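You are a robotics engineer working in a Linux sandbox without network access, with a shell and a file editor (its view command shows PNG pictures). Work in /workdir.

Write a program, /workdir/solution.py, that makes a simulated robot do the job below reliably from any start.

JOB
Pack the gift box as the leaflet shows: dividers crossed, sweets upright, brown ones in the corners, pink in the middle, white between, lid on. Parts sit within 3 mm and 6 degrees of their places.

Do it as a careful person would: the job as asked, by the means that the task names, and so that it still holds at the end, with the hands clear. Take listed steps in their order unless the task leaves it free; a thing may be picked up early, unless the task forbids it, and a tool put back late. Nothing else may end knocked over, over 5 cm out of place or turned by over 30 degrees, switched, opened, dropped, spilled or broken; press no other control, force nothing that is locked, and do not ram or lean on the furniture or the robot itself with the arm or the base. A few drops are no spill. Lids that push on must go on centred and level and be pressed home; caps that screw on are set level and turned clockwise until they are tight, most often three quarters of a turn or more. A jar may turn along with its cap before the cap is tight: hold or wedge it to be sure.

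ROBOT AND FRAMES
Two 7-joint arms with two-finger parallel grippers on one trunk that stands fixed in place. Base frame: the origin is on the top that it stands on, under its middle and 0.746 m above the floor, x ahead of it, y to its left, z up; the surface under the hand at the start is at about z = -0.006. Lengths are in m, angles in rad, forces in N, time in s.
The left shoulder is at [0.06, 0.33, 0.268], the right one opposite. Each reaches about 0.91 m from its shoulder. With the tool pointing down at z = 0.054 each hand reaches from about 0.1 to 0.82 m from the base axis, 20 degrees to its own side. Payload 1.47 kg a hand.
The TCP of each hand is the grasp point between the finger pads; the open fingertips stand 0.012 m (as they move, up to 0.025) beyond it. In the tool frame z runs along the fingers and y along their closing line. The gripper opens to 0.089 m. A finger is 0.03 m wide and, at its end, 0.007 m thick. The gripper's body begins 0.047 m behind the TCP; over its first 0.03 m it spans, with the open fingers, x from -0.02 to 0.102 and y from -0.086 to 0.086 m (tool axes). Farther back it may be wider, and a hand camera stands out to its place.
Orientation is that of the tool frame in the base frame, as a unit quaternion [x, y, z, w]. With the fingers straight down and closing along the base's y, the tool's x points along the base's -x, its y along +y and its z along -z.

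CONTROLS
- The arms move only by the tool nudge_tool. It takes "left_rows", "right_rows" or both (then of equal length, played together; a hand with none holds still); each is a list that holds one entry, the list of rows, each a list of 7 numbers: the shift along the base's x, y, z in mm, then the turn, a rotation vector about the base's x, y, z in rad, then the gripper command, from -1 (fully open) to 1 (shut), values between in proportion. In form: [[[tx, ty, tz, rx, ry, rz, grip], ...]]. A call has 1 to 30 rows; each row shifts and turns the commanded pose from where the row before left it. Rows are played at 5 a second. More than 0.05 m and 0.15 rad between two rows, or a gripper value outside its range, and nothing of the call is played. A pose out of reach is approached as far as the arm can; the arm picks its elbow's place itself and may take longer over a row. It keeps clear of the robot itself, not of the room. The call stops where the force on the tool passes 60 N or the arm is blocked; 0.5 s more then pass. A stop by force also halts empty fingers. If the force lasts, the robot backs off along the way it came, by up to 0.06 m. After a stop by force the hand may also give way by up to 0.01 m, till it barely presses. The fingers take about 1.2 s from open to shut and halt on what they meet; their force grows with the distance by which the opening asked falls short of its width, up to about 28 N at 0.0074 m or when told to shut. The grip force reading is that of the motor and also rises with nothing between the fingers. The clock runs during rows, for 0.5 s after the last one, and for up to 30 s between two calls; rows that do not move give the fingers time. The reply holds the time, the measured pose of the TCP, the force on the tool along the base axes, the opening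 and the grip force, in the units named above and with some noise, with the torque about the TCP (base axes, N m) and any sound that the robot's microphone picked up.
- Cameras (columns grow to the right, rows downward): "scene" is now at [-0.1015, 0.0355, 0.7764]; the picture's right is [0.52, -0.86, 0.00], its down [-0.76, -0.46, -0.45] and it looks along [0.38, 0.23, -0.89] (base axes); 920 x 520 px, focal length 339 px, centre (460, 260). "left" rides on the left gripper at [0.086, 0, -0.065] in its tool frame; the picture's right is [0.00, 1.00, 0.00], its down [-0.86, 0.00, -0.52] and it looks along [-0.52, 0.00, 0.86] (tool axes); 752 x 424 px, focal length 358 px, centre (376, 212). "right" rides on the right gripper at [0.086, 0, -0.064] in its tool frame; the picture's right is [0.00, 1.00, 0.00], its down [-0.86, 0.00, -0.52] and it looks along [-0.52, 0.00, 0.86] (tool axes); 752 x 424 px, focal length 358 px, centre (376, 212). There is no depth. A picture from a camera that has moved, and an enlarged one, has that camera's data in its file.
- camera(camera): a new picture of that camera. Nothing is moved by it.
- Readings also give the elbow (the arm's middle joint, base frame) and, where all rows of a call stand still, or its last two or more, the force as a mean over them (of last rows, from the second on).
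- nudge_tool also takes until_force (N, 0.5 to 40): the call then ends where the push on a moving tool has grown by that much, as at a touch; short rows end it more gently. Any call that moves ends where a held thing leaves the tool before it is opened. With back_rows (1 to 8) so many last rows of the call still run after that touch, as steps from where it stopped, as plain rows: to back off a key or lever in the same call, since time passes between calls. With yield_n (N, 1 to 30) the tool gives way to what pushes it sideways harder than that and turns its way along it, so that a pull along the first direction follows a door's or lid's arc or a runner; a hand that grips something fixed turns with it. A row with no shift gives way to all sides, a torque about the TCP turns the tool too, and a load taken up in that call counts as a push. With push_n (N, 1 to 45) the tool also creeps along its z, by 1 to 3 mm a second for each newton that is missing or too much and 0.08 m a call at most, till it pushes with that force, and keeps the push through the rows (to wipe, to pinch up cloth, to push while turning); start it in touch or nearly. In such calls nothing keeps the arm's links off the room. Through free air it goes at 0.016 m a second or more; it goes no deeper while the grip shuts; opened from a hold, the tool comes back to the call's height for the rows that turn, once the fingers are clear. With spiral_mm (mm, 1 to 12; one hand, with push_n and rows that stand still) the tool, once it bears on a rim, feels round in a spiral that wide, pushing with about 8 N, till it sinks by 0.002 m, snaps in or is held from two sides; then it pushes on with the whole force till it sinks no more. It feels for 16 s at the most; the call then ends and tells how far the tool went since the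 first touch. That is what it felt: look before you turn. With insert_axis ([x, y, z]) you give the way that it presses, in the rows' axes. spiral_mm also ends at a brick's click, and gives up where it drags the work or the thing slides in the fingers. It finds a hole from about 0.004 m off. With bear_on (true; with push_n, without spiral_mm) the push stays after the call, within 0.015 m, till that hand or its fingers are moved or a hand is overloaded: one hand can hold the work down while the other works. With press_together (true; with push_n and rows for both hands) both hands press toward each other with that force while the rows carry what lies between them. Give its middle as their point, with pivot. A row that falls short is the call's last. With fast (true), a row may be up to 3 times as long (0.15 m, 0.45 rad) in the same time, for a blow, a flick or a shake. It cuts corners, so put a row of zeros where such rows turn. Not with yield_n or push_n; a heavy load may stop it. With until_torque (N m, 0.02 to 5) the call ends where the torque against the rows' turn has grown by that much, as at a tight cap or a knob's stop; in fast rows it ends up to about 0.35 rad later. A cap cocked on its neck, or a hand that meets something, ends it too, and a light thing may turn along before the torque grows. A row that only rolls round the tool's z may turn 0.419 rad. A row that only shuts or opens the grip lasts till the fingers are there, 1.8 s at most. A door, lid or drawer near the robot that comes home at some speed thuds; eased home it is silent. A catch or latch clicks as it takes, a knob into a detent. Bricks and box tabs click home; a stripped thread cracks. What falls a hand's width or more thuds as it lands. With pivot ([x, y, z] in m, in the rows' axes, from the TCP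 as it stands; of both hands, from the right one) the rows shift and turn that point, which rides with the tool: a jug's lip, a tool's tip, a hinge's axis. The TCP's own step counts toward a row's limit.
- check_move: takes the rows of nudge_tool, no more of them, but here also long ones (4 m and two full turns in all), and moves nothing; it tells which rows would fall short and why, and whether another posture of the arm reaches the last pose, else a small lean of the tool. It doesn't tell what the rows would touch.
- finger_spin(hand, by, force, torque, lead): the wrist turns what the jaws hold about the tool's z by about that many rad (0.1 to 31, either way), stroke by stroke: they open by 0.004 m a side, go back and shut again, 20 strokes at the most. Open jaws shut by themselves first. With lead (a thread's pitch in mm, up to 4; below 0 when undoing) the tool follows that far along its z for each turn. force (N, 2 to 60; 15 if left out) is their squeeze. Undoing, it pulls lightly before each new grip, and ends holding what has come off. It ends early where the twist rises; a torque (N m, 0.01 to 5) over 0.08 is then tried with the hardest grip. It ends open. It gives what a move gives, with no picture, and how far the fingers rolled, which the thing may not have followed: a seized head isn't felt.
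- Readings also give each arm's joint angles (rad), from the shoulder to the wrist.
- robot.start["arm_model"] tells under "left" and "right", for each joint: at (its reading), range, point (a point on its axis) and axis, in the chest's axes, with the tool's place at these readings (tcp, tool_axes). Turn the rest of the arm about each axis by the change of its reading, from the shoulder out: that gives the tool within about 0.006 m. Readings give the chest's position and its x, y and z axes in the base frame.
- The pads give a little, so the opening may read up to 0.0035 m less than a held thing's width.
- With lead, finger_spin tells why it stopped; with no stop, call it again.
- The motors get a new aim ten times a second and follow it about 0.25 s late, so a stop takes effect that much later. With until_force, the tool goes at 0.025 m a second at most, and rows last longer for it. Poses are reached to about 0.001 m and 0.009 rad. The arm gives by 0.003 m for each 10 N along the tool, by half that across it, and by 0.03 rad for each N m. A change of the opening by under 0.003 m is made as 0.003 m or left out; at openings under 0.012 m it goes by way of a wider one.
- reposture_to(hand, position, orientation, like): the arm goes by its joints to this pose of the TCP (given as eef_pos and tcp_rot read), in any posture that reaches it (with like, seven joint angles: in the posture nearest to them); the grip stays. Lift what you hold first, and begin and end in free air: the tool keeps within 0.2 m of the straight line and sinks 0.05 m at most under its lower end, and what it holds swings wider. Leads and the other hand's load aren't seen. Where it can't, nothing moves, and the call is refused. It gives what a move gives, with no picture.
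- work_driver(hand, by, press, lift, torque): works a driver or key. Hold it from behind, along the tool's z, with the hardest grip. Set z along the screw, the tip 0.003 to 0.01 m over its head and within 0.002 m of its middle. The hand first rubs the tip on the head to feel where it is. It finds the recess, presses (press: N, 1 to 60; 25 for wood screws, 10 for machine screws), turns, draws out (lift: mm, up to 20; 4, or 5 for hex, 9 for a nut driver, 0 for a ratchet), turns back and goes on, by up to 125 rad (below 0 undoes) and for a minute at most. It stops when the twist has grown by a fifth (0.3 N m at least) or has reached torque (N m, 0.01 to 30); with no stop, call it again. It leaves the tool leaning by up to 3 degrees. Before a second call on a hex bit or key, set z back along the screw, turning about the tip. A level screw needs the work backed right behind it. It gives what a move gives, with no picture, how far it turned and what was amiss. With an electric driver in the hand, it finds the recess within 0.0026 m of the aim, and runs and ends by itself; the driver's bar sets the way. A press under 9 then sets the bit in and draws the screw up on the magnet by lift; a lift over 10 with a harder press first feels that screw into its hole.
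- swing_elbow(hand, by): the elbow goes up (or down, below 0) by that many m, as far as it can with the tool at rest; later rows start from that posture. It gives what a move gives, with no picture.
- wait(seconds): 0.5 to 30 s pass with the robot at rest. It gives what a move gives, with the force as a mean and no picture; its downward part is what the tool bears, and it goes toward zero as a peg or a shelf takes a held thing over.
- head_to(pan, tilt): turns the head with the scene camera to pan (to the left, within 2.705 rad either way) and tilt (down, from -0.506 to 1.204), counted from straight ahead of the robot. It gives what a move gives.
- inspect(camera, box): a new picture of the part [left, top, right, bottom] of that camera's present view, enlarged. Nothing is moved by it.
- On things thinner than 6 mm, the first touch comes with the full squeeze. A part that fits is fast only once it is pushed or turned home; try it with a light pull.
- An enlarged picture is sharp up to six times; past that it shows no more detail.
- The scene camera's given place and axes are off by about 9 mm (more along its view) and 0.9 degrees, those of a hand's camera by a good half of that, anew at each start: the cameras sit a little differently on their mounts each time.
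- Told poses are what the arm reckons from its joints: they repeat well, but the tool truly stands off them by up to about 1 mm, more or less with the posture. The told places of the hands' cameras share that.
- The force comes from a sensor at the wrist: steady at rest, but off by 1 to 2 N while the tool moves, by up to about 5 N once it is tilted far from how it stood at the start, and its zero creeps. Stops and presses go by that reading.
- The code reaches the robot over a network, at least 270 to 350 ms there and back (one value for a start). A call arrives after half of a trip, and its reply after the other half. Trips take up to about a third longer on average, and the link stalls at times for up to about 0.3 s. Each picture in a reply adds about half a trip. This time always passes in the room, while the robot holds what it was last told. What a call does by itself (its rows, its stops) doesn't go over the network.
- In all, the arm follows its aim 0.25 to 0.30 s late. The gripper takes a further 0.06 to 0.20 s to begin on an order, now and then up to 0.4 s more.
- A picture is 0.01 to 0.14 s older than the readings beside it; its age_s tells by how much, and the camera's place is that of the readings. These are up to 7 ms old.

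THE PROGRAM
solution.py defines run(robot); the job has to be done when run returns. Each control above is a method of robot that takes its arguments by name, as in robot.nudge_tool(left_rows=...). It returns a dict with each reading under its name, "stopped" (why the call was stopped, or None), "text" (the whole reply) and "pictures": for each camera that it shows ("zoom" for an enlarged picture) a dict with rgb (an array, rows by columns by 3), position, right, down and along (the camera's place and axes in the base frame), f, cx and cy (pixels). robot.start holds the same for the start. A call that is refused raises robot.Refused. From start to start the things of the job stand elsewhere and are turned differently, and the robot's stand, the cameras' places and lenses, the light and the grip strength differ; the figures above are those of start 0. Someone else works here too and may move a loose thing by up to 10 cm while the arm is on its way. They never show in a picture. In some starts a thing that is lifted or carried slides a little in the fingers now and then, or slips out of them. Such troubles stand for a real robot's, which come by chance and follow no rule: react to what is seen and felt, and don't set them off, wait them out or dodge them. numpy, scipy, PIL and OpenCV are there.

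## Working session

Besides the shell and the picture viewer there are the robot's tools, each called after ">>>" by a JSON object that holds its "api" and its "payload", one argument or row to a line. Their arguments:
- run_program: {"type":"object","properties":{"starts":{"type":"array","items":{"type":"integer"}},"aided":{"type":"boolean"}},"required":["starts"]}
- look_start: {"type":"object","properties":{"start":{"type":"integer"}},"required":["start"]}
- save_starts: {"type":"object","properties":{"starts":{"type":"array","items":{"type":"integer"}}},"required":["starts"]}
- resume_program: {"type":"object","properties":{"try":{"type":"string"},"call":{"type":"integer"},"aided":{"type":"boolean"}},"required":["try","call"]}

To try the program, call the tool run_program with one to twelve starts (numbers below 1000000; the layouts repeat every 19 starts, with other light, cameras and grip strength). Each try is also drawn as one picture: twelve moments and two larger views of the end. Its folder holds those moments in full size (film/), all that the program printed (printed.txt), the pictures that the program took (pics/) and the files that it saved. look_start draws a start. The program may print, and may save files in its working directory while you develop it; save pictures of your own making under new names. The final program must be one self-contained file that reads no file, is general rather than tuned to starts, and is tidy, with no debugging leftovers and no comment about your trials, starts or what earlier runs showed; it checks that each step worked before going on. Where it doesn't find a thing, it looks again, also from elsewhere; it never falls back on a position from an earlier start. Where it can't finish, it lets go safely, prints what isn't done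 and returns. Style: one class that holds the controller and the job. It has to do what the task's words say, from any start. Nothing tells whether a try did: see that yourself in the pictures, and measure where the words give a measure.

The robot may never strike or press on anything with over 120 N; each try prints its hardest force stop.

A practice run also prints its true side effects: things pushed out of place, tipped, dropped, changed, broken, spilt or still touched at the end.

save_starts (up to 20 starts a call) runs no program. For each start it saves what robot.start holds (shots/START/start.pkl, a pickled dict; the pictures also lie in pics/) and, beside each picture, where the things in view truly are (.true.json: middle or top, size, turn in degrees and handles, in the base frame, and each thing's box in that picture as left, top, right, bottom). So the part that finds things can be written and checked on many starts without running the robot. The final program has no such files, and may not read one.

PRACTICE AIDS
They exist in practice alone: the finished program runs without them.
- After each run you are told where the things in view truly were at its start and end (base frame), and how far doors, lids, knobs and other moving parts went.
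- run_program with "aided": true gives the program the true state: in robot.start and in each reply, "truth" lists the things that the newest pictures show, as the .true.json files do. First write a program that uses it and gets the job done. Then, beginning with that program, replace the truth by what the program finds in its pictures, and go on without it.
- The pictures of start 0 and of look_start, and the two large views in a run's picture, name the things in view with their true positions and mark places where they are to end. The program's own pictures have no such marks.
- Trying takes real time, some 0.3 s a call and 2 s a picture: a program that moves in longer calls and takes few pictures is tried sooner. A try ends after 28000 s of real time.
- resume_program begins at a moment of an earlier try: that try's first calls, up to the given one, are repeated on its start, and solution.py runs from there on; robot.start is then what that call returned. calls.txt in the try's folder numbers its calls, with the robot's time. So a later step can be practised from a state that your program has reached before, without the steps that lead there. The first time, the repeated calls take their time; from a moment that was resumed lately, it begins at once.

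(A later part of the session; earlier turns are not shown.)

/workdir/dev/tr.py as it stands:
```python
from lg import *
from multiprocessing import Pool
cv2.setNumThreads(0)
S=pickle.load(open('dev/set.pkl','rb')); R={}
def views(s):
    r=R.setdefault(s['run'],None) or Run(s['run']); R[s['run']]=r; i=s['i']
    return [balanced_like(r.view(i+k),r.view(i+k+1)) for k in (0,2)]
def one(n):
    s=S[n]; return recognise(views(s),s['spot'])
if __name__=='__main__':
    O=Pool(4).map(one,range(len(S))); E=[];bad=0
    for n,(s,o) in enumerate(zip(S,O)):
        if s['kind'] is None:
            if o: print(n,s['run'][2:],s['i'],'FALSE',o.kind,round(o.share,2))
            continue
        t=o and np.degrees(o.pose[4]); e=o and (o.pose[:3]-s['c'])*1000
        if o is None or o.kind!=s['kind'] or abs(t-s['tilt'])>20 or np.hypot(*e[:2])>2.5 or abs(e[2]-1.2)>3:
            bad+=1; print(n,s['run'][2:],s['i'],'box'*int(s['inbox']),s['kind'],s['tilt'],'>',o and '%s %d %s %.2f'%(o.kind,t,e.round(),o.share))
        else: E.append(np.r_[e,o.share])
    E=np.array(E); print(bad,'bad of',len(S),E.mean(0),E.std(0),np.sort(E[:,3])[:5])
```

```bash
cd /workdir && sed -n 1,420p dev/job.py
```

```text
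# ---------------------------------------------------------------- the robot and the job

SIDE = {"left": 1, "right": -1}
OTHER = {"left": "right", "right": "left"}
SHOULDER = {"left": np.array([0.06, 0.33]), "right": np.array([0.06, -0.33])}
OPEN = 88.8 * MM
# A hand's pose is that of its nearly shut fingertips: z up the fingers, the camera toward -x.
FINGER = 24.8 * MM
TRAVEL_HEIGHT = 75 * MM
ATTEMPTS = 8

# The first two dividers have their slots up, the other two cross them.
SLOTS = ([pose_of(way * CELL / 2, 0, BOX_FLOOR + DIVIDER_HALF[2], QUARTER) for way in (1, -1)]
         + [pose_of(0, way * CELL / 2, BOX_FLOOR + DIVIDER_HALF[2]) for way in (-1, 1)])
CELLS = {(0, 0): "pink",
         (0, 1): "white", (1, 0): "white", (-1, 0): "white", (0, -1): "white",
         (1, 1): "brown", (-1, 1): "brown", (1, -1): "brown", (-1, -1): "brown"}
# The fingers are too thick for a cell, so they stay just over the dividers.
OVER_DIVIDERS = BOX_FLOOR + 2 * DIVIDER_HALF[2] + 1.2 * MM
# How far below its middle a sweet is held, and the openings that hold it, guide it and draw it by its top.
FIRM = SimpleNamespace(depth=5.5 * MM, hold=27 * MM, guide=24.5 * MM, draw=22 * MM)
SOFT = SimpleNamespace(depth=2.1 * MM, hold=26 * MM, guide=26.5 * MM, draw=26 * MM)
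HANDLING = {"pink": SOFT, "white": FIRM, "brown": FIRM}
OUT_OF_CORNER = 9 * MM
MOST_LEAN = 0.87
LID_DEPTH = 16 * MM
NUDGES = [np.array(way) * size * MM for size in (0.7, 1.5)
          for way in ((0, 0), (0, 1), (0, -1), (1, 0), (-1, 0), (1, 1), (-1, -1), (1, -1), (-1, 1))]


def need(condition, trouble):
    if not condition:
        raise RuntimeError(trouble)


def place_in(cell):
    """A sweet's pose in the box, with x pointing outward."""
    return pose_of(cell[0] * CELL, cell[1] * CELL, BOX_FLOOR + FOOT_BELOW, np.arctan2(cell[1], cell[0]))


def lid_is_home(pose, tolerance=2 * MM):
    """Whether a lid, given in the box's frame, is down on all four sides."""
    sides = placed(pose, np.array([[1, 0, 0], [-1, 0, 0], [0, 1, 0], [0, -1, 0]]) * LID_HALF)
    return abs(sides[:, 2] - BOX_TOP + LID_DEPTH).max() < tolerance


def ways_round(thing, turns, grips, places, wide):
    """The ways to bring a thing that looks alike in so many turns to one of some places in the box's frame."""
    return [SimpleNamespace(thing=thing + pose_of(yaw=2 * np.pi * turn / turns), turns=turns,
                            grip=grip, cost=cost, place=place, wide=wide)
            for turn, (cost, grip), place in product(range(turns), grips, places)]


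def crowding(pose, opening, obstacles):
    """How far, in mm all told, some balls (x, y, z, radius) reach into the room that the fingers take."""
    x, y, z = within(pose, obstacles[:, :3]).T / MM
    gaps = np.array([[abs(x) - half, abs(abs(y) - (opening / MM + thickness) / 2) - thickness / 2, start - z]
                     for half, thickness, start in ((15.5, 7, 0), (9, 14, 7.7))])
    return (obstacles[:, 3] / MM - np.linalg.norm(gaps.clip(0), axis=1)).clip(0).sum()


class BoxPacker:
    """Drives the robot through the leaflet's steps, checking each and repeating what failed."""

    def __init__(self, robot):
        self.robot = robot
        self.readings = dict(robot.start)
        self.jaw = dict.fromkeys(SIDE, OPEN)
        self.aim = {}
        for hand, side in SIDE.items():
            pose = self.hand_pose(hand)
            wound = self.bearing(hand, pose) + side * (np.pi + self.readings[hand + "_joint angles"][6])
            pose[3] = wound + wrapped(pose[3] - wound)
            self.aim[hand] = pose
        self.parked = set()
        self.lens = {}
        self.searches = {}
        self.table = -5 * MM
        self.box = None
        self.box_lost = True
        self.load = None
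        self.dividers_in = 0
        self.packed = set()
        self.vacated = []
        self.bumps = []
        self.lid_on = False
        self.trouble = None
        self.spilt = False

    # ------------------------------------------------------------ moving

    def hand_pose(self, hand):
        turn = Rotation.from_quat(self.readings[hand + "_tcp_rot"]) * Rotation.from_euler("Y", np.pi)
        return np.r_[self.readings[hand + "_eef_pos"] - turn.apply([0, 0, FINGER]), turn.as_euler("ZYX")]

    def opening(self, hand):
        return self.readings[hand + "_opening"]

    def grips(self, hand, force=0.8):
        return self.readings[hand + "_grasp_force"] > force

    @staticmethod
    def bearing(hand, pose):
        return np.arctan2(pose[1] - SHOULDER[hand][1], pose[0] - SHOULDER[hand][0])

    def twist(self, hand, pose):
        """How far the wrist is from one end of its range, which spans nearly a full turn."""
        return SIDE[hand] * (pose[3] - self.bearing(hand, pose)) % (2 * np.pi)

    def unwound(self, hand, pose):
        """The same pose, with its yaw counted so that the wrist stays in its range on the way."""
        return np.r_[pose[:3], self.bearing(hand, pose) + SIDE[hand] * self.twist(hand, pose), pose[4:]]

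    def grip_command(self, hand):
        return float(np.clip(1 - 2 * self.jaw[hand] / OPEN, -1, 1))

    def rows(self, hand, start, goal, stride, turn=0.14):
        """Rows that lead from one pose to another, straight but for bows round the trunk and the arms' feet."""
        def path(count):
            poses = np.linspace(start, goal, count + 1)
            gone = np.linspace(0, apart(start, goal), count + 1)
            for centre, room in ((SHOULDER[OTHER[hand]], 0.22), (np.zeros(2), 0.26), (SHOULDER[hand], 0.28)):
                radii = np.linalg.norm(poses[:, :2] - centre, axis=1)
                least = np.minimum(radii[0] + 10 * gone ** 2, radii[-1] + 10 * gone[::-1] ** 2).clip(0, room)
                poses[:, :2] += unit(poses[:, :2] - centre) * (least - radii).clip(0)[:, None]
            return poses

        length = 40 * np.linalg.norm(np.diff(path(40)[:, :3], axis=0), axis=1).max()
        poses = path(int(max(length / stride, np.linalg.norm(goal[3:] - start[3:]) / turn)) + 1)
        turns = Rotation.from_euler("ZYX", poses[:, 3:])
        shifts = np.diff(poses[:, :3] + turns.apply([0, 0, FINGER]), axis=0) / MM
        steps = np.c_[shifts, (turns[1:] * turns[:-1].inv()).as_rotvec()]
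        return [step + [self.grip_command(hand)] for step in steps.tolist()]

    def play(self, hand, rows, rest=2, **options):
        """Plays the rows and `rest` still ones. Returns why they were stopped, or ''."""
        rows = rows + [[0.0] * 6 + [self.grip_command(hand)]] * rest
        for first in range(0, len(rows), 30):
            self.readings.update(self.robot.nudge_tool(**{hand + "_rows": [rows[first:first + 30]]}, **options))
            if self.readings["stopped"]:
                return self.readings["stopped"]
        return ""

    def drive(self, hand, goal, stride, unwind=False, **options):
        """Moves a hand toward a pose, starting over where the arm fell short. True if it got there."""
        self.parked.discard(hand)
        for _ in range(3):
            start = self.aim[hand]
            goal = np.r_[goal[:3], start[3] + wrapped(goal[3] - start[3]), goal[4:]]
            goal = self.unwound(hand, goal) if unwind else goal
            stopped = self.play(hand, self.rows(hand, start, goal, stride), **options)
            pose = self.hand_pose(hand)
            miss = joined(inverse(goal), pose)
            if not stopped and abs(miss[:3]).max() < 2 * MM and abs(miss[3:]).max() < 0.02:
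                self.aim[hand] = goal
                return True
            self.aim[hand] = self.unwound(hand, pose)
            if "left the tool" in stopped:
                self.play(hand, [])
                need(self.load is None or self.grips(hand), "it slipped out of the fingers")
            elif stopped or np.linalg.norm(self.readings[hand + "_ft_force"]) > 8:
                break
        return False

    def move(self, hand, goal, stride=0.035, **options):
        need(self.drive(hand, goal, stride, **options), "the hand did not get where it should")

    def feel(self, hand, goal, force=3.0):
        """Moves slowly toward a pose. True if the hand touched something on the way."""
        return not self.drive(hand, goal, 2 * MM, until_force=force)

    def settle(self, hand, goal):
        """Moves to a pose and corrects what the arm lands beside it."""
        self.move(hand, goal, stride=0.015)
        for _ in range(3):
            error = self.hand_pose(hand)[:3] - goal[:3]
            if abs(error).max() < 0.45 * MM:
                break
            self.aim[hand] = self.aim[hand] + pose_of(*(0.7 * error))
            self.move(hand, goal)

    def set_jaw(self, hand, opening):
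        self.jaw[hand] = opening
        if self.play(hand, [], rest=3):
            self.play(hand, [], rest=3)
            self.aim[hand] = self.unwound(hand, self.hand_pose(hand))

    def rise(self, hand, height=TRAVEL_HEIGHT):
        missing = self.table + height - self.aim[hand][2]
        if missing > 2 * MM:
            self.move(hand, raised(self.aim[hand], missing), stride=0.012)

    def travel(self, hand, goal, roughly=False):
        """Goes to or over a pose, above the things on the table and with the other arm out of the way."""
        self.park(OTHER[hand])
        self.rise(hand)
        over = raised(goal, max(0.0, self.table + TRAVEL_HEIGHT - goal[2]))
        need(self.drive(hand, over, 0.035, unwind=True) or roughly, "the hand did not get where it should")

    def park(self, hand):
        if hand not in self.parked:
            side = SIDE[hand]
            self.drive(hand, raised(self.aim[hand], max(0.0, 0.125 - self.aim[hand][2])), 0.015)
            if not self.drive(hand, pose_of(0.18, side * 0.64, 0.2, side * 2.0), 0.035, unwind=True):
                self.untangle(hand)
                raise RuntimeError("the arm did not get out of the way")
            self.parked.add(hand)

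    def untangle(self, hand):
        """Brings an arm back to the posture that it began in."""
        start = self.robot.start
        self.readings.update(self.robot.reposture_to(
            hand=hand, position=list(start[hand + "_eef_pos"]), orientation=list(start[hand + "_tcp_rot"]),
            like=list(start[hand + "_joint angles"])))
        self.aim[hand] = self.unwound(hand, self.hand_pose(hand))

    # ------------------------------------------------------------ planning

    def can_reach(self, hand, poses):
        self.park(OTHER[hand])
        route = [self.aim[hand]]
        for pose in poses:
            pose = self.unwound(hand, pose)
            route += [raised(pose, 0.06), pose, raised(pose, 0.06)]
        rows = [row for leg in zip(route, route[1:]) for row in self.rows(hand, *leg, 0.15, 0.6)]
        return "every row is in reach" in self.robot.check_move(**{hand + "_rows": [rows]})["text"]

    def strain(self, hand, pose):
        """How awkward a pose is: near the wrist's stop, far out, or with the camera by the leaflet."""
        margin = np.pi - abs(self.twist(hand, pose) - np.pi)
        distance = apart(placed(pose, [0, 0, 0.15]), SHOULDER[hand])
        if margin < 0.25 or not 0.15 < distance < 0.72:
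            return np.inf
        return (ramp(margin, 0.7, 0.25) + distance + 2 * ramp(distance, 0.21, 0.15)
                + 0.2 * abs(wrapped(pose[3])) + 2 * ramp(abs(wrapped(pose[3])), 1.9, 2.8))

    def choose(self, ways, roughly=False):
        """The easiest way that is in reach, with the hand for it."""
        options = []
        for hand, way in product(SIDE, ways):
            poses = [joined(way.thing, way.grip), joined(self.box, way.place, way.grip)]
            cost = way.cost + sum(self.strain(hand, pose) for pose in poses)
            cost += 0.2 * abs(wrapped(poses[0][3] - poses[1][3]))
            cost += 0.3 if hand in self.parked else 0.1 * (abs(wrapped(poses[0][3] - self.aim[hand][3])) > 0.2)
            if cost < np.inf:
                options.append((cost, poses, SimpleNamespace(hand=hand, **vars(way))))
        need(options, "it is out of reach")
        best = min(options, key=lambda option: option[0])[2]
        options.sort(key=lambda option: option[0] + 3 * (option[2].hand != best.hand))
        plan = next((plan for _, poses, plan in options[:80] if self.can_reach(plan.hand, poses)), None)
        need(plan or roughly, "it is out of reach")
        return plan or best

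    def obstacles(self, sweets):
        """The box's rim and guides, what the fingers lately met and some sweets, as balls (x, y, z, radius)."""
        wall = np.array([[73.5, y, 38, 2.5] for y in range(-72, 73, 6)] + [[71, y, 27, 5] for y in (-24, 24)]) * MM
        walls = [np.c_[placed(self.box + pose_of(yaw=k * QUARTER), wall[:, :3]), wall[:, 3]] for k in range(4)]
        return np.vstack(walls + self.bumps + [[*pose[:3], CUP_RIM + 3 * MM] for pose in sweets])

    def in_box(self, pose):
        return abs(within(self.box, pose[:3])[:2]).max() < BOX_OUTER

    # ------------------------------------------------------------ looking

    def look(self, hand):
        picture = self.robot.camera(camera=hand)["pictures"][hand]
        view = make_view(picture, self.lens.get(hand, np.zeros(7)))
        if hand in self.lens:
            hide_fingers(view, self.hand_pose(hand), self.opening(hand))
        return view

    def head_view(self, side):
        """An enlarged view of one half of the table, with the arms out of the way."""
        for hand in SIDE:
            self.park(hand)
        camera = self.robot.start["pictures"]["scene"]
        middle = np.array([camera["cx"] - SIDE[side] * 0.27 * camera["f"], camera["cy"]])
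        half = np.array([0.42, 0.237]) * camera["f"]
        part = np.r_[middle - half, middle + half].astype(int).tolist()
        return make_view(self.robot.inspect(camera="scene", box=part)["pictures"]["zoom"], np.zeros(7))

    def sightings(self, side, search):
        """What a search finds in one view of the table after another: from the head, then from the hands."""
        hands = (side, OTHER[side])
        for hand in hands:
            yield from search(self.head_view(hand))
        for hand, y in product(hands, (0.24, 0.44, 0.04)):
            self.jaw[hand] = OPEN
            self.park(OTHER[hand])
            self.rise(hand, 0.13)
            self.travel(hand, pose_of(0.28, SIDE[hand] * y, 0.22, SIDE[hand] * QUARTER, 0.3))
            yield from search(self.look(hand))

    def look_at(self, spot, height=TRAVEL_HEIGHT, twist=2.4):
        """Brings a hand's camera over a spot. Returns the hand and its view."""
        hand = min(SIDE, key=lambda hand: abs(apart(spot, SHOULDER[hand]) - 0.42) + 0.1 * (hand in self.parked))
        over = pose_of(*spot[:2], self.table + height, self.bearing(hand, spot) + SIDE[hand] * twist)
        self.jaw[hand] = OPEN
        self.travel(hand, joined(over, pose_of(-15 * MM)), roughly=True)
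        return hand, self.look(hand)

    def enlarged(self, hand, view, spot):
        half = (view.centre + 0.5) / 3
        middle = project(view, spot[:3]).clip(half, 5 * half)
        part = np.r_[middle - half, middle + half].astype(int).tolist()
        return balanced_like(view, make_view(self.robot.inspect(camera=hand, box=part)["pictures"]["zoom"], view.lens))

    def find(self, name, side, search):
        """The next sighting of a kind of thing. When the sightings run out, the search begins anew."""
        found = next(self.searches[name], None) if name in self.searches else None
        if found is None:
            self.searches[name] = self.sightings(side, search)
            found = next(self.searches[name], None)
        need(found is not None, f"no {name} is to be seen")
        return found

    def squares(self, view, area, model):
        pose = find_square(view, area, self.table, model)
        return [] if pose is None else [pose]

    def note_box(self, pose):
        """Keeps the box's pose, with its sides numbered as before."""
        before = 0.0 if self.box is None else self.box[3]
        self.box = pose_of(*pose[:2], self.table, before + wrapped(pose[3] - before, QUARTER))

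    def find_box(self):
        self.note_box(self.find("box", "left", lambda view: self.squares(view, TABLE_AREA, BOX)))
        self.box_lost = False

    def measure_box(self, view):
        """Updates the box's pose from a close view. False if the view does not show it."""
        guesses = [self.box] + self.squares(view, (*self.box[:2], 0.22), BOX)
        guesses = [pose_of(*guess[:2], self.table, guess[3]) for guess in guesses]
        pose, share = best_fit(view, BOX, guesses, [5 * MM, 5 * MM, 0.5 * MM, 0.05, 0, 0], 4 * MM)
        if share > 0.35:
            self.note_box(pose)
            self.searches.pop("box", None)
        self.box_lost = share <= 0.35
        return not self.box_lost

    def calibrate(self, hand):
        """Finds how a hand's camera sits, from views of the empty box and of the fingers over its floor."""
        self.jaw[hand] = 60 * MM
        yaw = min((0, SIDE[hand] * QUARTER), key=lambda turn: self.strain(hand, self.box + pose_of(yaw=turn)))
        views, poses = [], []
        for offset in ((0.02, 0.04, 0.15), (0, -0.025, 0.085)):
            self.travel(hand, joined(self.box, pose_of(yaw=yaw), pose_of(*offset)))
            views.append(self.look(hand))
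            poses.append(find_square(views[-1], (*self.box[:2], 0.25), self.table, BOX))
            self.box_lost = poses[-1] is None
            need(not self.box_lost, "the box is not where it was seen")
            self.note_box(poses[-1])
        need(apart(*poses) < 8 * MM, "the box moved")
        inside = joined(self.box, pose_of(z=18 * MM, yaw=yaw))
        self.travel(hand, inside)
        need(not self.feel(hand, inside), "something is in the box")
        views.append(self.look(hand))
        fingers = joined(self.hand_pose(hand), pose_of(z=3.9 * MM))
        lens, box, agreed = fit_lens(views, poses[-1], fingers, self.opening(hand))
        need(agreed, "the views of the box do not agree")
        self.lens[hand], self.table = lens, box[2]
        self.note_box(box)

    # ------------------------------------------------------------ picking and placing

    def approach(self, thing, search, ways):
        """Hovers over a thing until a fresh look finds it right under the hand. Returns the plan for it."""
        for look in range(5):
            plan = self.choose(ways(thing), roughly=look == 0)
            self.jaw[plan.hand] = plan.wide
            self.travel(plan.hand, joined(plan.thing, plan.grip), roughly=look == 0)
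            found = search(self.look(plan.hand), thing[:2])
            need(found, "it is not where it was seen")
            thing = min(found, key=lambda pose: apart(pose, plan.thing))
            if look > 0 and apart(thing, plan.thing) < 3 * MM:
                yaw = plan.thing[3] + wrapped(thing[3] - plan.thing[3], 2 * np.pi / plan.turns)
                plan.thing = pose_of(*thing[:3], yaw)
                return plan
        raise RuntimeError("it does not keep still")

    def take(self, plan, clearance, *openings):
        """Lowers the open fingers round a thing, feeling for the last stretch, and closes them till they hold."""
        hand, goal = plan.hand, joined(plan.thing, plan.grip)
        self.settle(hand, raised(goal, clearance))
        if self.feel(hand, goal):
            tips = placed(self.hand_pose(hand), [[0, way * (plan.wide / 2 + 3 * MM), 0] for way in (-1, 1)])
            self.bumps += [[*tip, 3 * MM] for tip in tips]
            raise RuntimeError("the fingers met something")
        self.bumps = []
        for opening in openings:
            self.set_jaw(hand, opening)
            if self.grips(hand, 5):
                break
        self.load = plan
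        need(self.grips(hand), "the fingers closed on nothing")
        plan.held = joined(inverse(self.hand_pose(hand)), plan.thing)
        plan.held[1] = 0
        self.move(hand, raised(self.aim[hand], 15 * MM), stride=4 * MM)

    def let_go(self, hand, opening):
        self.load = None
        self.set_jaw(hand, opening)

    def seat(self, plan):
        """The hand's pose that brings the held thing to its place."""
        return joined(self.box, plan.place, inverse(plan.held))

    def line_up(self, plan, measure_held, heights):
        """Lowers a held thing toward its place in stages, looking at it and at the box before each."""
        hand, stage = plan.hand, 0
        self.travel(hand, self.seat(plan))
        for _ in range(len(heights) + 5):
            before, view = self.seat(plan), self.look(hand)
            plan.held = measure_held(seen_from(self.hand_pose(hand), view), plan.held)
            if not self.measure_box(view):
                self.rise(hand, 0.15)
                need(self.measure_box(self.look(hand)), "the box is not where it was seen")
            goal = self.seat(plan)
```

```bash
cd /workdir && sed -n 420,764p dev/job.py
```

```text
            goal = self.seat(plan)
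            if apart(goal, before) + BOX_OUTER * abs(wrapped(goal[3] - before[3])) > 4 * MM:
                self.travel(hand, goal)
                stage = 0
            else:
                need(stage == 0 or not self.feel(hand, raised(goal, heights[stage])), "it met something")
                self.settle(hand, raised(goal, heights[stage]))
                stage += 1
            if stage == len(heights):
                return
        raise RuntimeError("it does not keep still")

    def lower_in(self, hand, seat):
        """Lowers by feel; where it catches, lifts a little and tries beside it. True once it is down."""
        def press(force):
            self.feel(hand, np.r_[self.aim[hand][:2], seat[2] - 5 * MM, seat[3:]], force)
            return self.hand_pose(hand)[2] - seat[2]

        for x, y in NUDGES:
            short = press(2.5)
            if 1.5 * MM < short < 6.5 * MM:
                short = press(9.0)
            if short < 4.5 * MM:
                return True
            self.move(hand, raised(self.aim[hand], 2.5 * MM))
            self.settle(hand, raised(seat, short + 2 * MM) + pose_of(*turned(seat[3]) @ [x, y, 0]))
        return False

    def recover(self):
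        """Sets down what a hand still holds, where it was taken from, and lifts both hands clear."""
        plan, self.load = self.load, None
        if plan is not None:
            self.searches.clear()
            if self.grips(plan.hand):
                goal = joined(plan.thing, inverse(plan.held))
                self.travel(plan.hand, goal)
                self.settle(plan.hand, raised(goal, 25 * MM))
                self.lower_in(plan.hand, goal)
            self.set_jaw(plan.hand, plan.wide)
        for hand in SIDE:
            self.rise(hand)

    # ------------------------------------------------------------ dividers

    def loose_dividers(self, view, area, spread, slots_up):
        z = self.table + DIVIDER_IN_RACK
        found = [np.r_[pose[:2], z, pose[3:]] for pose in find_dividers(view, area, z, spread)
                 if apart(pose, self.box) > BOX_OUTER and (notch_depth(view, pose) > 0.14) == slots_up]
        return sorted(found, key=lambda pose: -pose[0])

    def pack_divider(self, number):
        def measure_held(view, held):
            held, share = fit([view], DIVIDER, slid_to_corners(view, held, 12 * MM),
                              [5 * MM, 0.5 * MM, 0, 0.01, 0.02, 0], 1.2 * MM)
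            need(share > 0.2, "it is not in the fingers")
            return held

        slot, slots_up = SLOTS[number], number < 2
        divider = self.find(f"divider with its slots {'up' if slots_up else 'down'}", "left",
                            lambda view: self.loose_dividers(view, TABLE_AREA, LEVEL, slots_up))
        grips = [(abs(along) * 50 + abs(lean) * 8, pose_of(along, 0, 8 * MM * abs(lean), pitch=lean))
                 for along in (0, -CELL, CELL) for lean in (0, -0.25, 0.25, 0.5)]
        plan = self.approach(divider, lambda view, near: self.loose_dividers(view, (*near, 0.14), SLIDING, slots_up),
                             lambda pose: ways_round(pose, 2, grips, [slot, slot + pose_of(yaw=np.pi)], 20 * MM))
        hand = plan.hand
        self.take(plan, 18 * MM, 0)
        plan.held[[3, 5]] = 0
        over_rim = BOX_TOP - BOX_FLOOR
        self.line_up(plan, measure_held, (over_rim + 8 * MM, over_rim + 2.5 * MM))
        need(self.lower_in(hand, self.seat(plan)), "it does not go into its guides")
        self.let_go(hand, 14 * MM)
        self.rise(hand, 0.09)
        view = self.look(hand)
        self.measure_box(view)
        _, share = fit([seen_from(self.box, view)], DIVIDER, plan.place, [0, 2 * MM, 2 * MM, 0.02, 0.02, 0], 3 * MM)
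        need(share > 0.45, "it does not stand in its guides")
        self.dividers_in += 1

    # ------------------------------------------------------------ sweets

    def tray_level(self):
        """The height of the middle of a sweet on the tray."""
        return self.table + TRAY_FLOOR + FOOT_BELOW

    def loose_sweets(self, view, area, z, kind):
        return [pose_of(*sweet.pose[:2], z) for sweet in find_sweets(view, area, z, 24)
                if sweet.kind == kind and apart(sweet.pose, self.box) > 0.088]

    def next_sweet(self, kind):
        """An upright sweet of a kind and its neighbours. After a mishap, none is taken to be upright unseen."""
        def search(view):
            spots = sweet_spots(view, TABLE_AREA, z)[::-1] if self.spilt else []
            return self.loose_sweets(view, TABLE_AREA, z, kind) + [spot for spot in spots if not self.in_box(spot)]

        z = self.tray_level()
        if self.trouble:
            self.spilt = True
            self.check_sweets()
        if not self.spilt:
            return self.find(f"{kind} sweet", "right", search), []
        for spot in self.sightings("right", search):
            sweet = self.stand_up(spot)
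            if sweet and sweet.kind == kind:
                return sweet.pose, sweet.neighbours
        raise RuntimeError(f"no {kind} sweet is to be seen")

    def pack_sweet(self, cell):
        def ways(pose):
            grips = [(0, pose_of(-back, 0, -handling.depth, yaw)) for yaw in (0, np.pi)]
            for way in ways_round(pose, 12, grips, [place_in(cell)], 44 * MM):
                way.cost += crowding(joined(way.thing, way.grip), way.wide, self.obstacles(neighbours))
                yield way

        def measure_held(view, held):
            need(self.grips(hand), "it is not in the fingers")
            return fit([view], SWEETS[kind], held, [3 * MM, 0.5 * MM, 0, 0, 0, 0], 4 * MM)[0]

        kind, handling, back = CELLS[cell], HANDLING[CELLS[cell]], OUT_OF_CORNER * all(cell)
        sweet, neighbours = self.next_sweet(kind)
        plan = self.approach(sweet, lambda view, near: self.loose_sweets(view, (*near, 0.055), sweet[2], kind), ways)
        hand = plan.hand
        self.vacated.append(plan.thing)
        self.take(plan, 18 * MM + handling.depth, handling.hold)
        plan.held[4:] = 0
        drop = OVER_DIVIDERS + plan.held[2] - plan.place[2]
        self.line_up(plan, measure_held, (drop + 18 * MM, drop))
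        self.let_go(hand, 36 * MM)
        self.set_jaw(hand, handling.guide)
        self.set_jaw(hand, 32 * MM)
        self.rise(hand)
        self.centre_sweet(cell, self.look(hand))

    def offset(self, cell, view):
        """How far a sweet stands from the middle of its cell, along the box's axes. Infinite if it is not seen."""
        place = place_in(cell)
        pose, share = fit([seen_from(self.box, view)], SWEETS[CELLS[cell]], place, [5 * MM, 5 * MM, 0, 0, 0, 0])
        return (pose - place)[:2] if share > 0.5 else np.full(2, np.inf)

    def centre_sweet(self, cell, view):
        """Counts a cell as packed once its sweet stands in the middle, drawing it there by its top if need be."""
        self.packed.discard(cell)
        self.measure_box(view)
        if np.linalg.norm(self.offset(cell, view)) > 2 * MM:
            place = place_in(cell)
            sweet = self.examine(joined(self.box, place))
            need(sweet and sweet.upright and sweet.kind == CELLS[cell], "it does not stand in its cell")
            if not any(cell):
                place[3] = np.arctan2(*within(self.box, sweet.pose[:3])[1::-1]) + QUARTER
            grips = [(0, pose_of(-OUT_OF_CORNER * all(cell), 0, OVER_DIVIDERS - place[2], yaw)) for yaw in (0, np.pi)]
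            self.draw_to_middle(cell, self.choose(ways_round(joined(self.box, place), 1, grips, [place], 37 * MM)))
        self.packed.add(cell)

    def draw_to_middle(self, cell, plan):
        """The closing fingers centre a sweet one way, and the hand draws it the other way."""
        hand = plan.hand
        self.jaw[hand] = plan.wide
        for tolerance in (1.7 * MM, 2 * MM, 2.5 * MM):
            self.travel(hand, joined(self.box, plan.place, plan.grip))
            view = self.look(hand)
            need(self.measure_box(view), "the box is not where it was seen")
            offset = self.offset(cell, view)
            need(np.isfinite(offset).all(), "it does not stand in its cell")
            if np.linalg.norm(offset) < tolerance:
                return
            outward = offset @ [np.cos(plan.place[3]), np.sin(plan.place[3])]
            start, end = (joined(self.box, plan.place, pose_of(min(way * outward, 0)), plan.grip) for way in (1, -1))
            self.settle(hand, raised(start, 16 * MM))
            need(not self.feel(hand, start), "the fingers met something")
            self.set_jaw(hand, HANDLING[CELLS[cell]].draw)
            self.settle(hand, raised(end, 1 * MM))
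            self.set_jaw(hand, plan.wide)
        raise RuntimeError("it does not stay in the middle of its cell")

    # ------------------------------------------------------------ sweets that have fallen

    def is_packed(self, spot):
        return any(apart(spot, joined(self.box, place_in(cell))) < 14 * MM for cell in self.packed)

    def check_sweets(self):
        """Takes out of the box what has fallen into it, and centres the sweets that were pushed aside."""
        _, view = self.look_at(self.box, 0.12)
        need(self.measure_box(view), "the box is not where it was seen")
        for spot in sweet_spots(view, (*self.box[:2], 0.12), self.tray_level()):
            if self.in_box(spot) and not self.is_packed(spot):
                self.stand_up(spot)
        for cell in sorted(self.packed):
            self.centre_sweet(cell, view)

    def examine(self, spot):
        """The sweet nearest a spot, as enlarged views from two sides show it, with its neighbours. Or None."""
        hand, view = self.look_at(spot)
        spots = sweet_spots(view, (*spot[:2], 0.11), self.tray_level())
        spot = min((other for other in spots if apart(other, spot) < 0.035),
                   key=lambda other: apart(other, spot), default=spot)
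        first = self.enlarged(hand, view, spot)
        sweet = recognise([first, self.enlarged(*self.look_at(spot, twist=0.6), spot)], spot)
        if sweet:
            sweet.neighbours = [other for other in spots if other is not spot and apart(other, sweet.pose) > 0.024]
        return sweet

    def stand_up(self, spot):
        """Sees to it that the loose sweet at a spot stands upright and out of the box. Returns it, or None."""
        sweet, berth = self.examine(spot), None
        if sweet is None or self.is_packed(sweet.pose):
            return None
        for _ in range(7):
            if sweet.upright and not self.in_box(sweet.pose):
                return sweet
            berth = self.free_spot(sweet) if berth is None else berth
            self.shift_sweet(sweet, berth)
            sweet = self.examine(berth)
            need(sweet, "it is not where it was set down")
        raise RuntimeError("it does not stand up")

    def free_spot(self, sweet):
        """A place that a sweet was taken from and where no other one lies now."""
        for spot in reversed(self.vacated):
            others = sweet_spots(self.look_at(spot)[1], (*spot[:2], 0.08), self.tray_level())
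            if all(apart(other, spot) > 0.048 or apart(other, sweet.pose) < 0.024 for other in others):
                return spot
        return self.vacated[-1] if self.in_box(sweet.pose) and self.vacated else sweet.pose

    def shift_sweet(self, sweet, spot):
        """Takes a sweet however it lies and sets it down at a spot, as nearly upright as the hand can lean."""
        lowest = self.table + OVER_DIVIDERS * self.in_box(sweet.pose) - sweet.pose[2]
        obstacles, picks = self.obstacles(sweet.neighbours), []
        for yaw, back, wide in product(np.arange(24) * np.pi / 12, (-11, -5, 0, 5, 11), (44 * MM, 37 * MM)):
            thing, grip = pose_of(*sweet.pose[:3], yaw), pose_of(-back * MM, 0, max(-FIRM.depth, lowest))
            axis = within(thing, placed(sweet.pose, [0, 0, 1]))
            lean = np.clip(wrapped(np.arctan2(-axis[0], axis[2]) - 1) + 1, 0, MOST_LEAN * (back >= 0))
            cost = 4 * np.arccos(min((turned(0, lean) @ axis)[2], 1)) + abs(back - 5 * lean) / 6 + (wide < 0.04)
            picks.append((cost + 2 * crowding(joined(thing, grip), wide, obstacles), thing, grip, lean, wide))
        ways = []
        for cost, thing, grip, lean, wide in sorted(picks, key=lambda pick: pick[0])[:12]:
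            places = [joined(inverse(self.box), pose_of(*spot[:3], k * np.pi / 4, lean)) for k in range(8)]
            ways += ways_round(thing, 1, [(cost, grip)], places, wide)
        plan = self.choose(ways)
        hand = plan.hand
        self.jaw[hand] = plan.wide
        self.travel(hand, joined(plan.thing, plan.grip))
        self.take(plan, 26 * MM, *np.array([27, 24, 21, 18]) * MM)
        self.travel(hand, self.seat(plan))
        self.move(hand, raised(self.seat(plan), 35 * MM))
        self.feel(hand, raised(self.seat(plan), -5 * MM), 2)
        self.let_go(hand, 44 * MM)
        self.rise(hand)

    # ------------------------------------------------------------ lid

    def loose_lids(self, view, area):
        return [pose_of(*pose[:2], self.table, pose[3]) for pose in self.squares(view, area, LID)
                if not self.in_box(pose)]

    def measure_lid(self, plan):
        plan.held, share = fit([seen_from(self.hand_pose(plan.hand), self.look(plan.hand))], LID, plan.held,
                               [5 * MM, 5 * MM, 3 * MM, 0.1, 0.05, 0.05], 8 * MM)
        need(share > 0.5, "it is not in the fingers")

    def press_lid(self, plan, nudge):
        """Sets the lid level on the box and presses it down. True if it went home."""
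        hand = plan.hand
        for height in (10 * MM, 3 * MM):
            self.measure_lid(plan)
            self.settle(hand, raised(self.seat(plan), LID_DEPTH + height) + pose_of(*nudge))
        goal = raised(self.aim[hand], -LID_DEPTH - 20 * MM)
        for force in (4, 15, 25):
            self.feel(hand, goal, force)
            short = self.hand_pose(hand)[2] - self.seat(plan)[2]
            if short > LID_DEPTH - 3 * MM or (force > 4 and short < 1.5 * MM):
                break
        self.measure_lid(plan)
        return lid_is_home(joined(inverse(self.box), self.hand_pose(hand), plan.held))

    def put_lid(self):
        self.check_sweets()
        lid = self.find("lid", "left", lambda view: self.loose_lids(view, TABLE_AREA))
        grips = [(abs(lean) * 8 + yaw * 2, pose_of(z=LID_TOP + 2 * MM + 15 * MM * abs(lean), yaw=yaw, pitch=lean))
                 for yaw in (0, np.pi / 4) for lean in (0, -0.25, 0.25)]
        places = [pose_of(z=BOX_TOP - LID_DEPTH, yaw=k * QUARTER) for k in range(4)]
        plan = self.approach(lid, lambda view, near: self.loose_lids(view, (*near, 0.22)),
                             lambda pose: ways_round(pose, 4, grips, places, 60 * MM))
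        hand = plan.hand
        self.take(plan, 22 * MM, 30 * MM)
        for nudge in NUDGES[:9]:
            self.rise(hand, 0.09)
            self.travel(hand, raised(self.seat(plan), 0.04))
            if self.press_lid(plan, 1.5 * nudge):
                break
        else:
            raise RuntimeError("it does not go home")
        self.let_go(hand, 60 * MM)
        self.rise(hand, 0.14)
        pose, share = fit([seen_from(self.box, self.look(hand))], LID, plan.place, [5 * MM] * 3 + [0.05] * 3)
        need(share > 0.5 and lid_is_home(pose, 3 * MM), "it does not stay on")
        self.lid_on = True

    # ------------------------------------------------------------ the job

    def pending(self):
        """The steps that are still to do, in their order: (name, action, arguments)."""
        steps = [(f"check of the {hand} camera", self.calibrate, (hand,))
                 for hand in ("right", "left") if hand not in self.lens]
        steps += [(f"divider {number + 1}", self.pack_divider, (number,))
                  for number in range(self.dividers_in, len(SLOTS))]
        steps += [(f"{kind} sweet {cell}", self.pack_sweet, (cell,))
                  for cell, kind in CELLS.items() if cell not in self.packed]
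        return steps + [("lid", self.put_lid, ())] * (not self.lid_on)

    def trouble_with(self, action, *arguments):
        """Does something. Returns what went wrong, or None."""
        try:
            action(*arguments)
        except (RuntimeError, self.robot.Refused) as trouble:
            return str(trouble)
        return None

    def attempt(self, action, arguments):
        """Tries a step once. If it fails, the hands are freed and the trouble is kept for the next try."""
        trouble = self.trouble_with(self.find_box) if self.box_lost else None
        self.trouble = trouble or self.trouble_with(action, *arguments)
        if self.trouble:
            self.trouble_with(self.recover)

    def begin(self):
        self.robot.head_to(pan=0.0, tilt=1.1)
        for hand in SIDE:
            self.drive(hand, np.r_[0.35, self.aim[hand][1], 0.28, self.aim[hand][3:]], 0.035)

    def work(self):
        tries = Counter()
        while steps := self.pending():
            name, action, arguments = steps[0]
            tries[name] += 1
            if tries[name] > ATTEMPTS:
                print(f"Not done: {name} ({self.trouble})", *(later[0] for later in steps[1:]), sep=", ")
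                break
            self.attempt(action, arguments)
        for hand in SIDE:
            self.trouble_with(self.park, hand)


def run(robot):
    packer = BoxPacker(robot)
    packer.begin()
    packer.work()
```

```bash
cd /workdir && cat dev/tb5.py && echo ------- && cat dev/debug.py && echo ------ && cat dev/ed.py && cat dev/dbg.sh
```

```text
from tr import *
import os
if not os.path.exists('/tmp/B.pkl'):
    D=[]
    for n,s in enumerate(S):
        if s['kind'] and s['tilt']<2 and s['inbox']:
            V=views(s); r=R[s['run']]
            for k in (0,1):
                e=r.log[s['i']+2*k]; w=r.view(s['i']+2*k); b=[t for t in e['truth'] if t['name']=='gift box']
                if not b: continue
                B,sh=fit([w],BOX,e['box'],[5*MM,5*MM,.5*MM,.05,0,0],4*MM); dz=B[2]-e['table']
                c=within(pose_of(*b[0]['centre'][:2],0,B[3]),s['c'])[:2]
                z=seen_from(B,V[k]); z.rgb=z.rgb.astype(np.float16); w=seen_from(B,w); w.rgb=w.rgb.astype(np.float16)
                D.append((n,k,s['kind'],z,w,c,dz,sh))
    pickle.dump(D,open('/tmp/B.pkl','wb'))
D=pickle.load(open('/tmp/B.pkl','rb'))
def ev(f,kind,wides=(0,1)):
    for wide in wides:
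        E=[]
        for n,k,kd,z,w,c,dz,bs in D:
            if kd!=kind: continue
            v=SimpleNamespace(**vars(w if wide else z)); v.rgb=v.rgb.astype(np.float32)
            o,sh=f(v,pose_of(*(c/.048).round()*.048,.0206)); E.append((apart(o,c)*1000,sh,n,k,(o[:2]-c)@unit(eye(v)[:2]-c)*1000))
        E=np.array(E); print(kind,'zw'[wide],len(E),'rms %.2f bias %.2f'%(np.sqrt((E[:,0]**2).mean()),E[:,4].mean()),np.percentile(E[:,1],[0,50]),' '.join('%.1f/%.2f#%d:%d(%.1f)'%tuple(e) for e in E[np.argsort(-E[:,0])[:4]]))
def redness(rgb):
    r,g,b=np.moveaxis(np.log(rgb+.03),-1,0); return np.minimum(r-g,r+.4*b-1.4*g)
def top_outline(viewer,BALL,rim):
    def points_for(grazing, level):
        options = np.array([BALL * grazing, rim * level - [0, 0, RIM_BELOW]])
        return options[(options * grazing).sum(2).argmax(0), np.arange(len(level))]
    return round_outline(viewer, points_for)
def mk(d=1,pre=.7,lo=.15,hi=.03,sec=.7,ball=15,rim=16,post=.5):
    def f(view,pose):
        scale=view.focal/np.linalg.norm(pose[:3]-eye(view))
        im=redness(cv2.GaussianBlur(view.rgb,(0,0),pre)).astype(np.float32)
        e=within(pose_of(*pose[:3]),eye(view)); o=top_outline(e,ball*MM,rim*MM)
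        ref=np.median(sample(im,project(view,pose[:3]+o[:,0]*np.array([.3,.5,.7])[:,None,None])))
        im=cv2.GaussianBlur(ramp(im,ref-lo,ref-hi),(0,0),post*MM*scale)
        o=o[unit(o[:,2,:2])@unit(e[:2])<sec]
        sh=np.mgrid[-9:9.1:.25,-9:9.1:.25,:1].reshape(3,-1).T*MM
        a,b=(sample(im,project(view,pose[:3]+sh[:,None]+o[:,0]+w*d*MM*o[:,2])) for w in (-1,1))
        sc=(a-b).mean(1); k=sc.argmax()
        return pose+pose_of(*sh[k]),sc[k]
    return f
if __name__=='__main__':
    print('dz',np.percentile([d[6]*1000 for d in D],[0,10,50,90,100]),'share',np.percentile([d[7] for d in D],[0,10,50]))
    for k in ('white','pink','brown'): ev(lambda v,p:fit([v],SWEETS[k],p,[5*MM,5*MM,0,0,0,0]),k)
    for a in eval(sys.argv[1]): print(a); ev(mk(**a),'brown')
-------


# ================= debug tail
import sys, pickle, traceback
np.set_printoptions(precision=2, suppress=True, linewidth=200)
_LOG = []
_OUT = open('debug.txt', 'w'); _print = print
def print(*a, **k):
    _print(*a, file=_OUT, flush=True, **k)
    if str(a[0]).startswith(('Traceback', 'RESULT')): _print(*a)
    if str(a[0]).startswith('Not done'): _print(a[0])
def _p(p): return None if p is None else np.r_[p[:3] * 1000, np.degrees(p[3:])].round(1).tolist()
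_fit = fit
def fit(views, model, prior, spread, *a, **k):
    r = _fit(views, model, prior, spread, *a, **k)
    fr = sys._getframe(1)
    if fr.f_code.co_qualname.startswith('BoxPacker'):
        name = [n for n, m in dict(BOX=BOX, LID=LID, DIV=DIVIDER, **SWEETS).items() if m is model] or ['?']
        print('    fit', fr.f_code.co_name, name[0], _p(r[0]), 'd', _p(r[0] - prior), round(float(r[1]), 2))
        _LOG[-1].setdefault('fits', []).append((name[0], np.array(prior), r[0], views[0].origin, views[0].axes))
    return r
_bf = best_fit
def best_fit(view, model, guesses, *a):
    r = _bf(view, model, guesses, *a); fr = sys._getframe(1)
    if 'self' in fr.f_locals:
        name = [n for n, m in dict(BOX=BOX, LID=LID, DIV=DIVIDER, **SWEETS).items() if m is model] or ['?']
        print('    fit', fr.f_code.co_name, name[0], _p(r[0]), 'd', _p(r[0] - guesses[0]), round(float(r[1]), 2))
        _LOG[-1].setdefault('fits', []).append((name[0], np.array(guesses[0]), r[0], view.origin, view.axes))
    return r
_fl = fit_lens
def fit_lens(*a):
    r = _fl(*a); print('    lens', _p(r[0][:6]), round(r[0][6], 4), _p(r[1]), r[2]); return r
class _Robot:
    def __init__(s, r): s.r = r; s.start = r.start; s.Refused = r.Refused; s.n = 0; s.job = None
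    def __getattr__(s, name):
        def call(**k):
            s.n += 1
            r = getattr(s.r, name)(**k)
            if r.get('pictures'):
                fr = sys._getframe(2); cam = k.get('camera'); j = s.job
                e = dict(n=s.n, cam=cam, where=fr.f_code.co_name, line=fr.f_lineno, truth=r.get('truth'), lens=j.lens.get(cam), box=j.box, table=j.table,
                         state=pickle.dumps({k: getattr(j, k) for k in ('dividers_in', 'packed', 'vacated', 'spilt', 'trouble')}), zoom=name == 'inspect',
                         hand=j.hand_pose(cam) if cam in SIDE else None, opening=j.opening(cam) if cam in SIDE else None)
                _LOG.append(e); print('   look', len(_LOG) - 1, 'call', s.n, cam, e['where'])
            if name == 'nudge_tool' and 'short' in r['text']: print('   FELL call', s.n, [l for l in r['text'].split('\n') if 'short' in l][0][:260])
            if r.get('stopped') and 'as much as was asked' not in r['stopped']:
                print('   STOPPED call', s.n, r['stopped'])
            if name == 'check_move' and 'every row' not in r['text']: print('   check', list(k), r['text'][:130].replace('\n', ' '))
            for line in r['text'].split('\n'):
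                if 'sound' in line or 'heard' in line or 'thud' in line: print('   SOUND call', s.n, line)
            return r
        return call
def _rel(truth):
    box = [t for t in truth or [] if t['name'] == 'gift box']
    if not box: return 'no truth'
    b = pose_of(*box[0]['centre'][:2], box[0]['foot_top_z'][0], wrapped(np.radians(box[0]['yaw']), QUARTER)); out = []
    for t in truth:
        p = within(b, t['centre']) * 1000; z = round((t['foot_top_z'][0] - b[2]) * 1000); n = t['name'].split()[-1 if 'sweet' not in t['name'] else 0][:4]
        if n in ('box', 'leaf'): continue
        if abs(p[:2]).max() > 75:
            if t['tilt'] > 3: out.append('%s@%s t%d!' % (n, t['centre'], t['tilt']))
            continue
        e = wrapped(p[:2], 48 if 'sweet' in t['name'] else 24)
        out.append('%s %.1f z%d%s' % (n, np.hypot(*e), z, ' t%d' % t['tilt'] if t['tilt'] else ''))
    return '; '.join(out)
def _wrap(name):
    f = getattr(BoxPacker, name)
    def g(self, *a, **k):
        if name in _TOP: print('>>', name, [x for x in a if isinstance(x, (str, int)) or x.__class__ is tuple and isinstance(x[0], int)], 'call', self.robot.n, 't', self.readings['time_s'])
        r = f(self, *a, **k)
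        if name == 'choose' and r: print('  plan', r.hand, _p(r.thing), _p(r.grip), _p(r.place))
        elif name == 'examine':
            T = [t for t in _LOG[-2]['truth'] or [] if t['name'].endswith('sweet')]; t = min(T, key=lambda t: apart(t['centre'], r.pose if r else a[0]), default=None)
            print('  examined', r and (r.kind, _p(r.pose), round(float(r.share), 2), len(r.neighbours)), t and (t['name'][:4], t['centre'], t['tilt']))
        elif name == 'drive':
            if not r and 'until_force' not in k: print('   SHORT call', self.robot.n, a[0], _p(a[1]), _p(self.hand_pose(a[0])))
        elif name == 'feel':
            if r: print('   touch call', self.robot.n, _p(self.hand_pose(a[0]) - a[1])[:3], self.readings[a[0] + '_ft_force'], self.readings[a[0] + '_moment'])
        elif name == 'settle':
            e = self.hand_pose(a[0]) - a[1]; e[3] = wrapped(e[3]); print('    settle', _p(e), 'jaw %.1f/%.1f' % (self.opening(a[0]) * 1000, self.readings[a[0] + '_grasp_force']))
        elif name == 'set_jaw': print('    jaw %.1f -> %.1f/%.1f' % (a[1] * 1000, self.opening(a[0]) * 1000, self.readings[a[0] + '_grasp_force']))
        elif name == 'trouble_with':
            if r: print('RESULT trouble', a[0].__name__, [x for x in a[1:] if isinstance(x, (str, int)) or x.__class__ is tuple and isinstance(x[0], int)], 'call', self.robot.n, r)
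        elif name == 'attempt' and _LOG: print('   TRUTH', _rel(_LOG[-1]['truth']))
        return r
    g.__name__ = name
    setattr(BoxPacker, name, g)
_TOP = [n for n in vars(BoxPacker) if n.split('_')[0] in ('pack', 'put', 'calibrate', 'take', 'line', 'recover', 'stand', 'centre', 'lower', 'press', 'check', 'draw', 'shift', 'free')]
for _n in _TOP + ['choose', 'drive', 'settle', 'feel', 'set_jaw', 'trouble_with', 'attempt', 'examine']: _wrap(_n)
def run(robot):
    r = _Robot(robot); r.job = BoxPacker(r)
    try:
        _main(r.job)
    except Exception:
        print(traceback.format_exc())
    print('END t', r.job.readings['time_s'], 'calls', r.n)
    pickle.dump(_LOG, open('log.pkl', 'wb'))
def _main(job):
    job.begin(); job.work()
------
def edit(path, *pairs):
    s = open(path).read()
    for a, b in zip(pairs[::2], pairs[1::2]):
        if isinstance(a, tuple):
            i = s.index(a[0]); j = s.index(a[1], i + 1); s = s[:i] + b + s[j:]
        else:
            assert s.count(a) == 1, (s.count(a), a); s = s.replace(a, b)
    open(path, 'w').write(s)
#!/bin/sh
sed 's/, 0.0, 0.0\]/]/g; s/,//g; s/\.0\b//g' $(ls -d /workdir/runs/$1 | tail -1)/debug.txt
```

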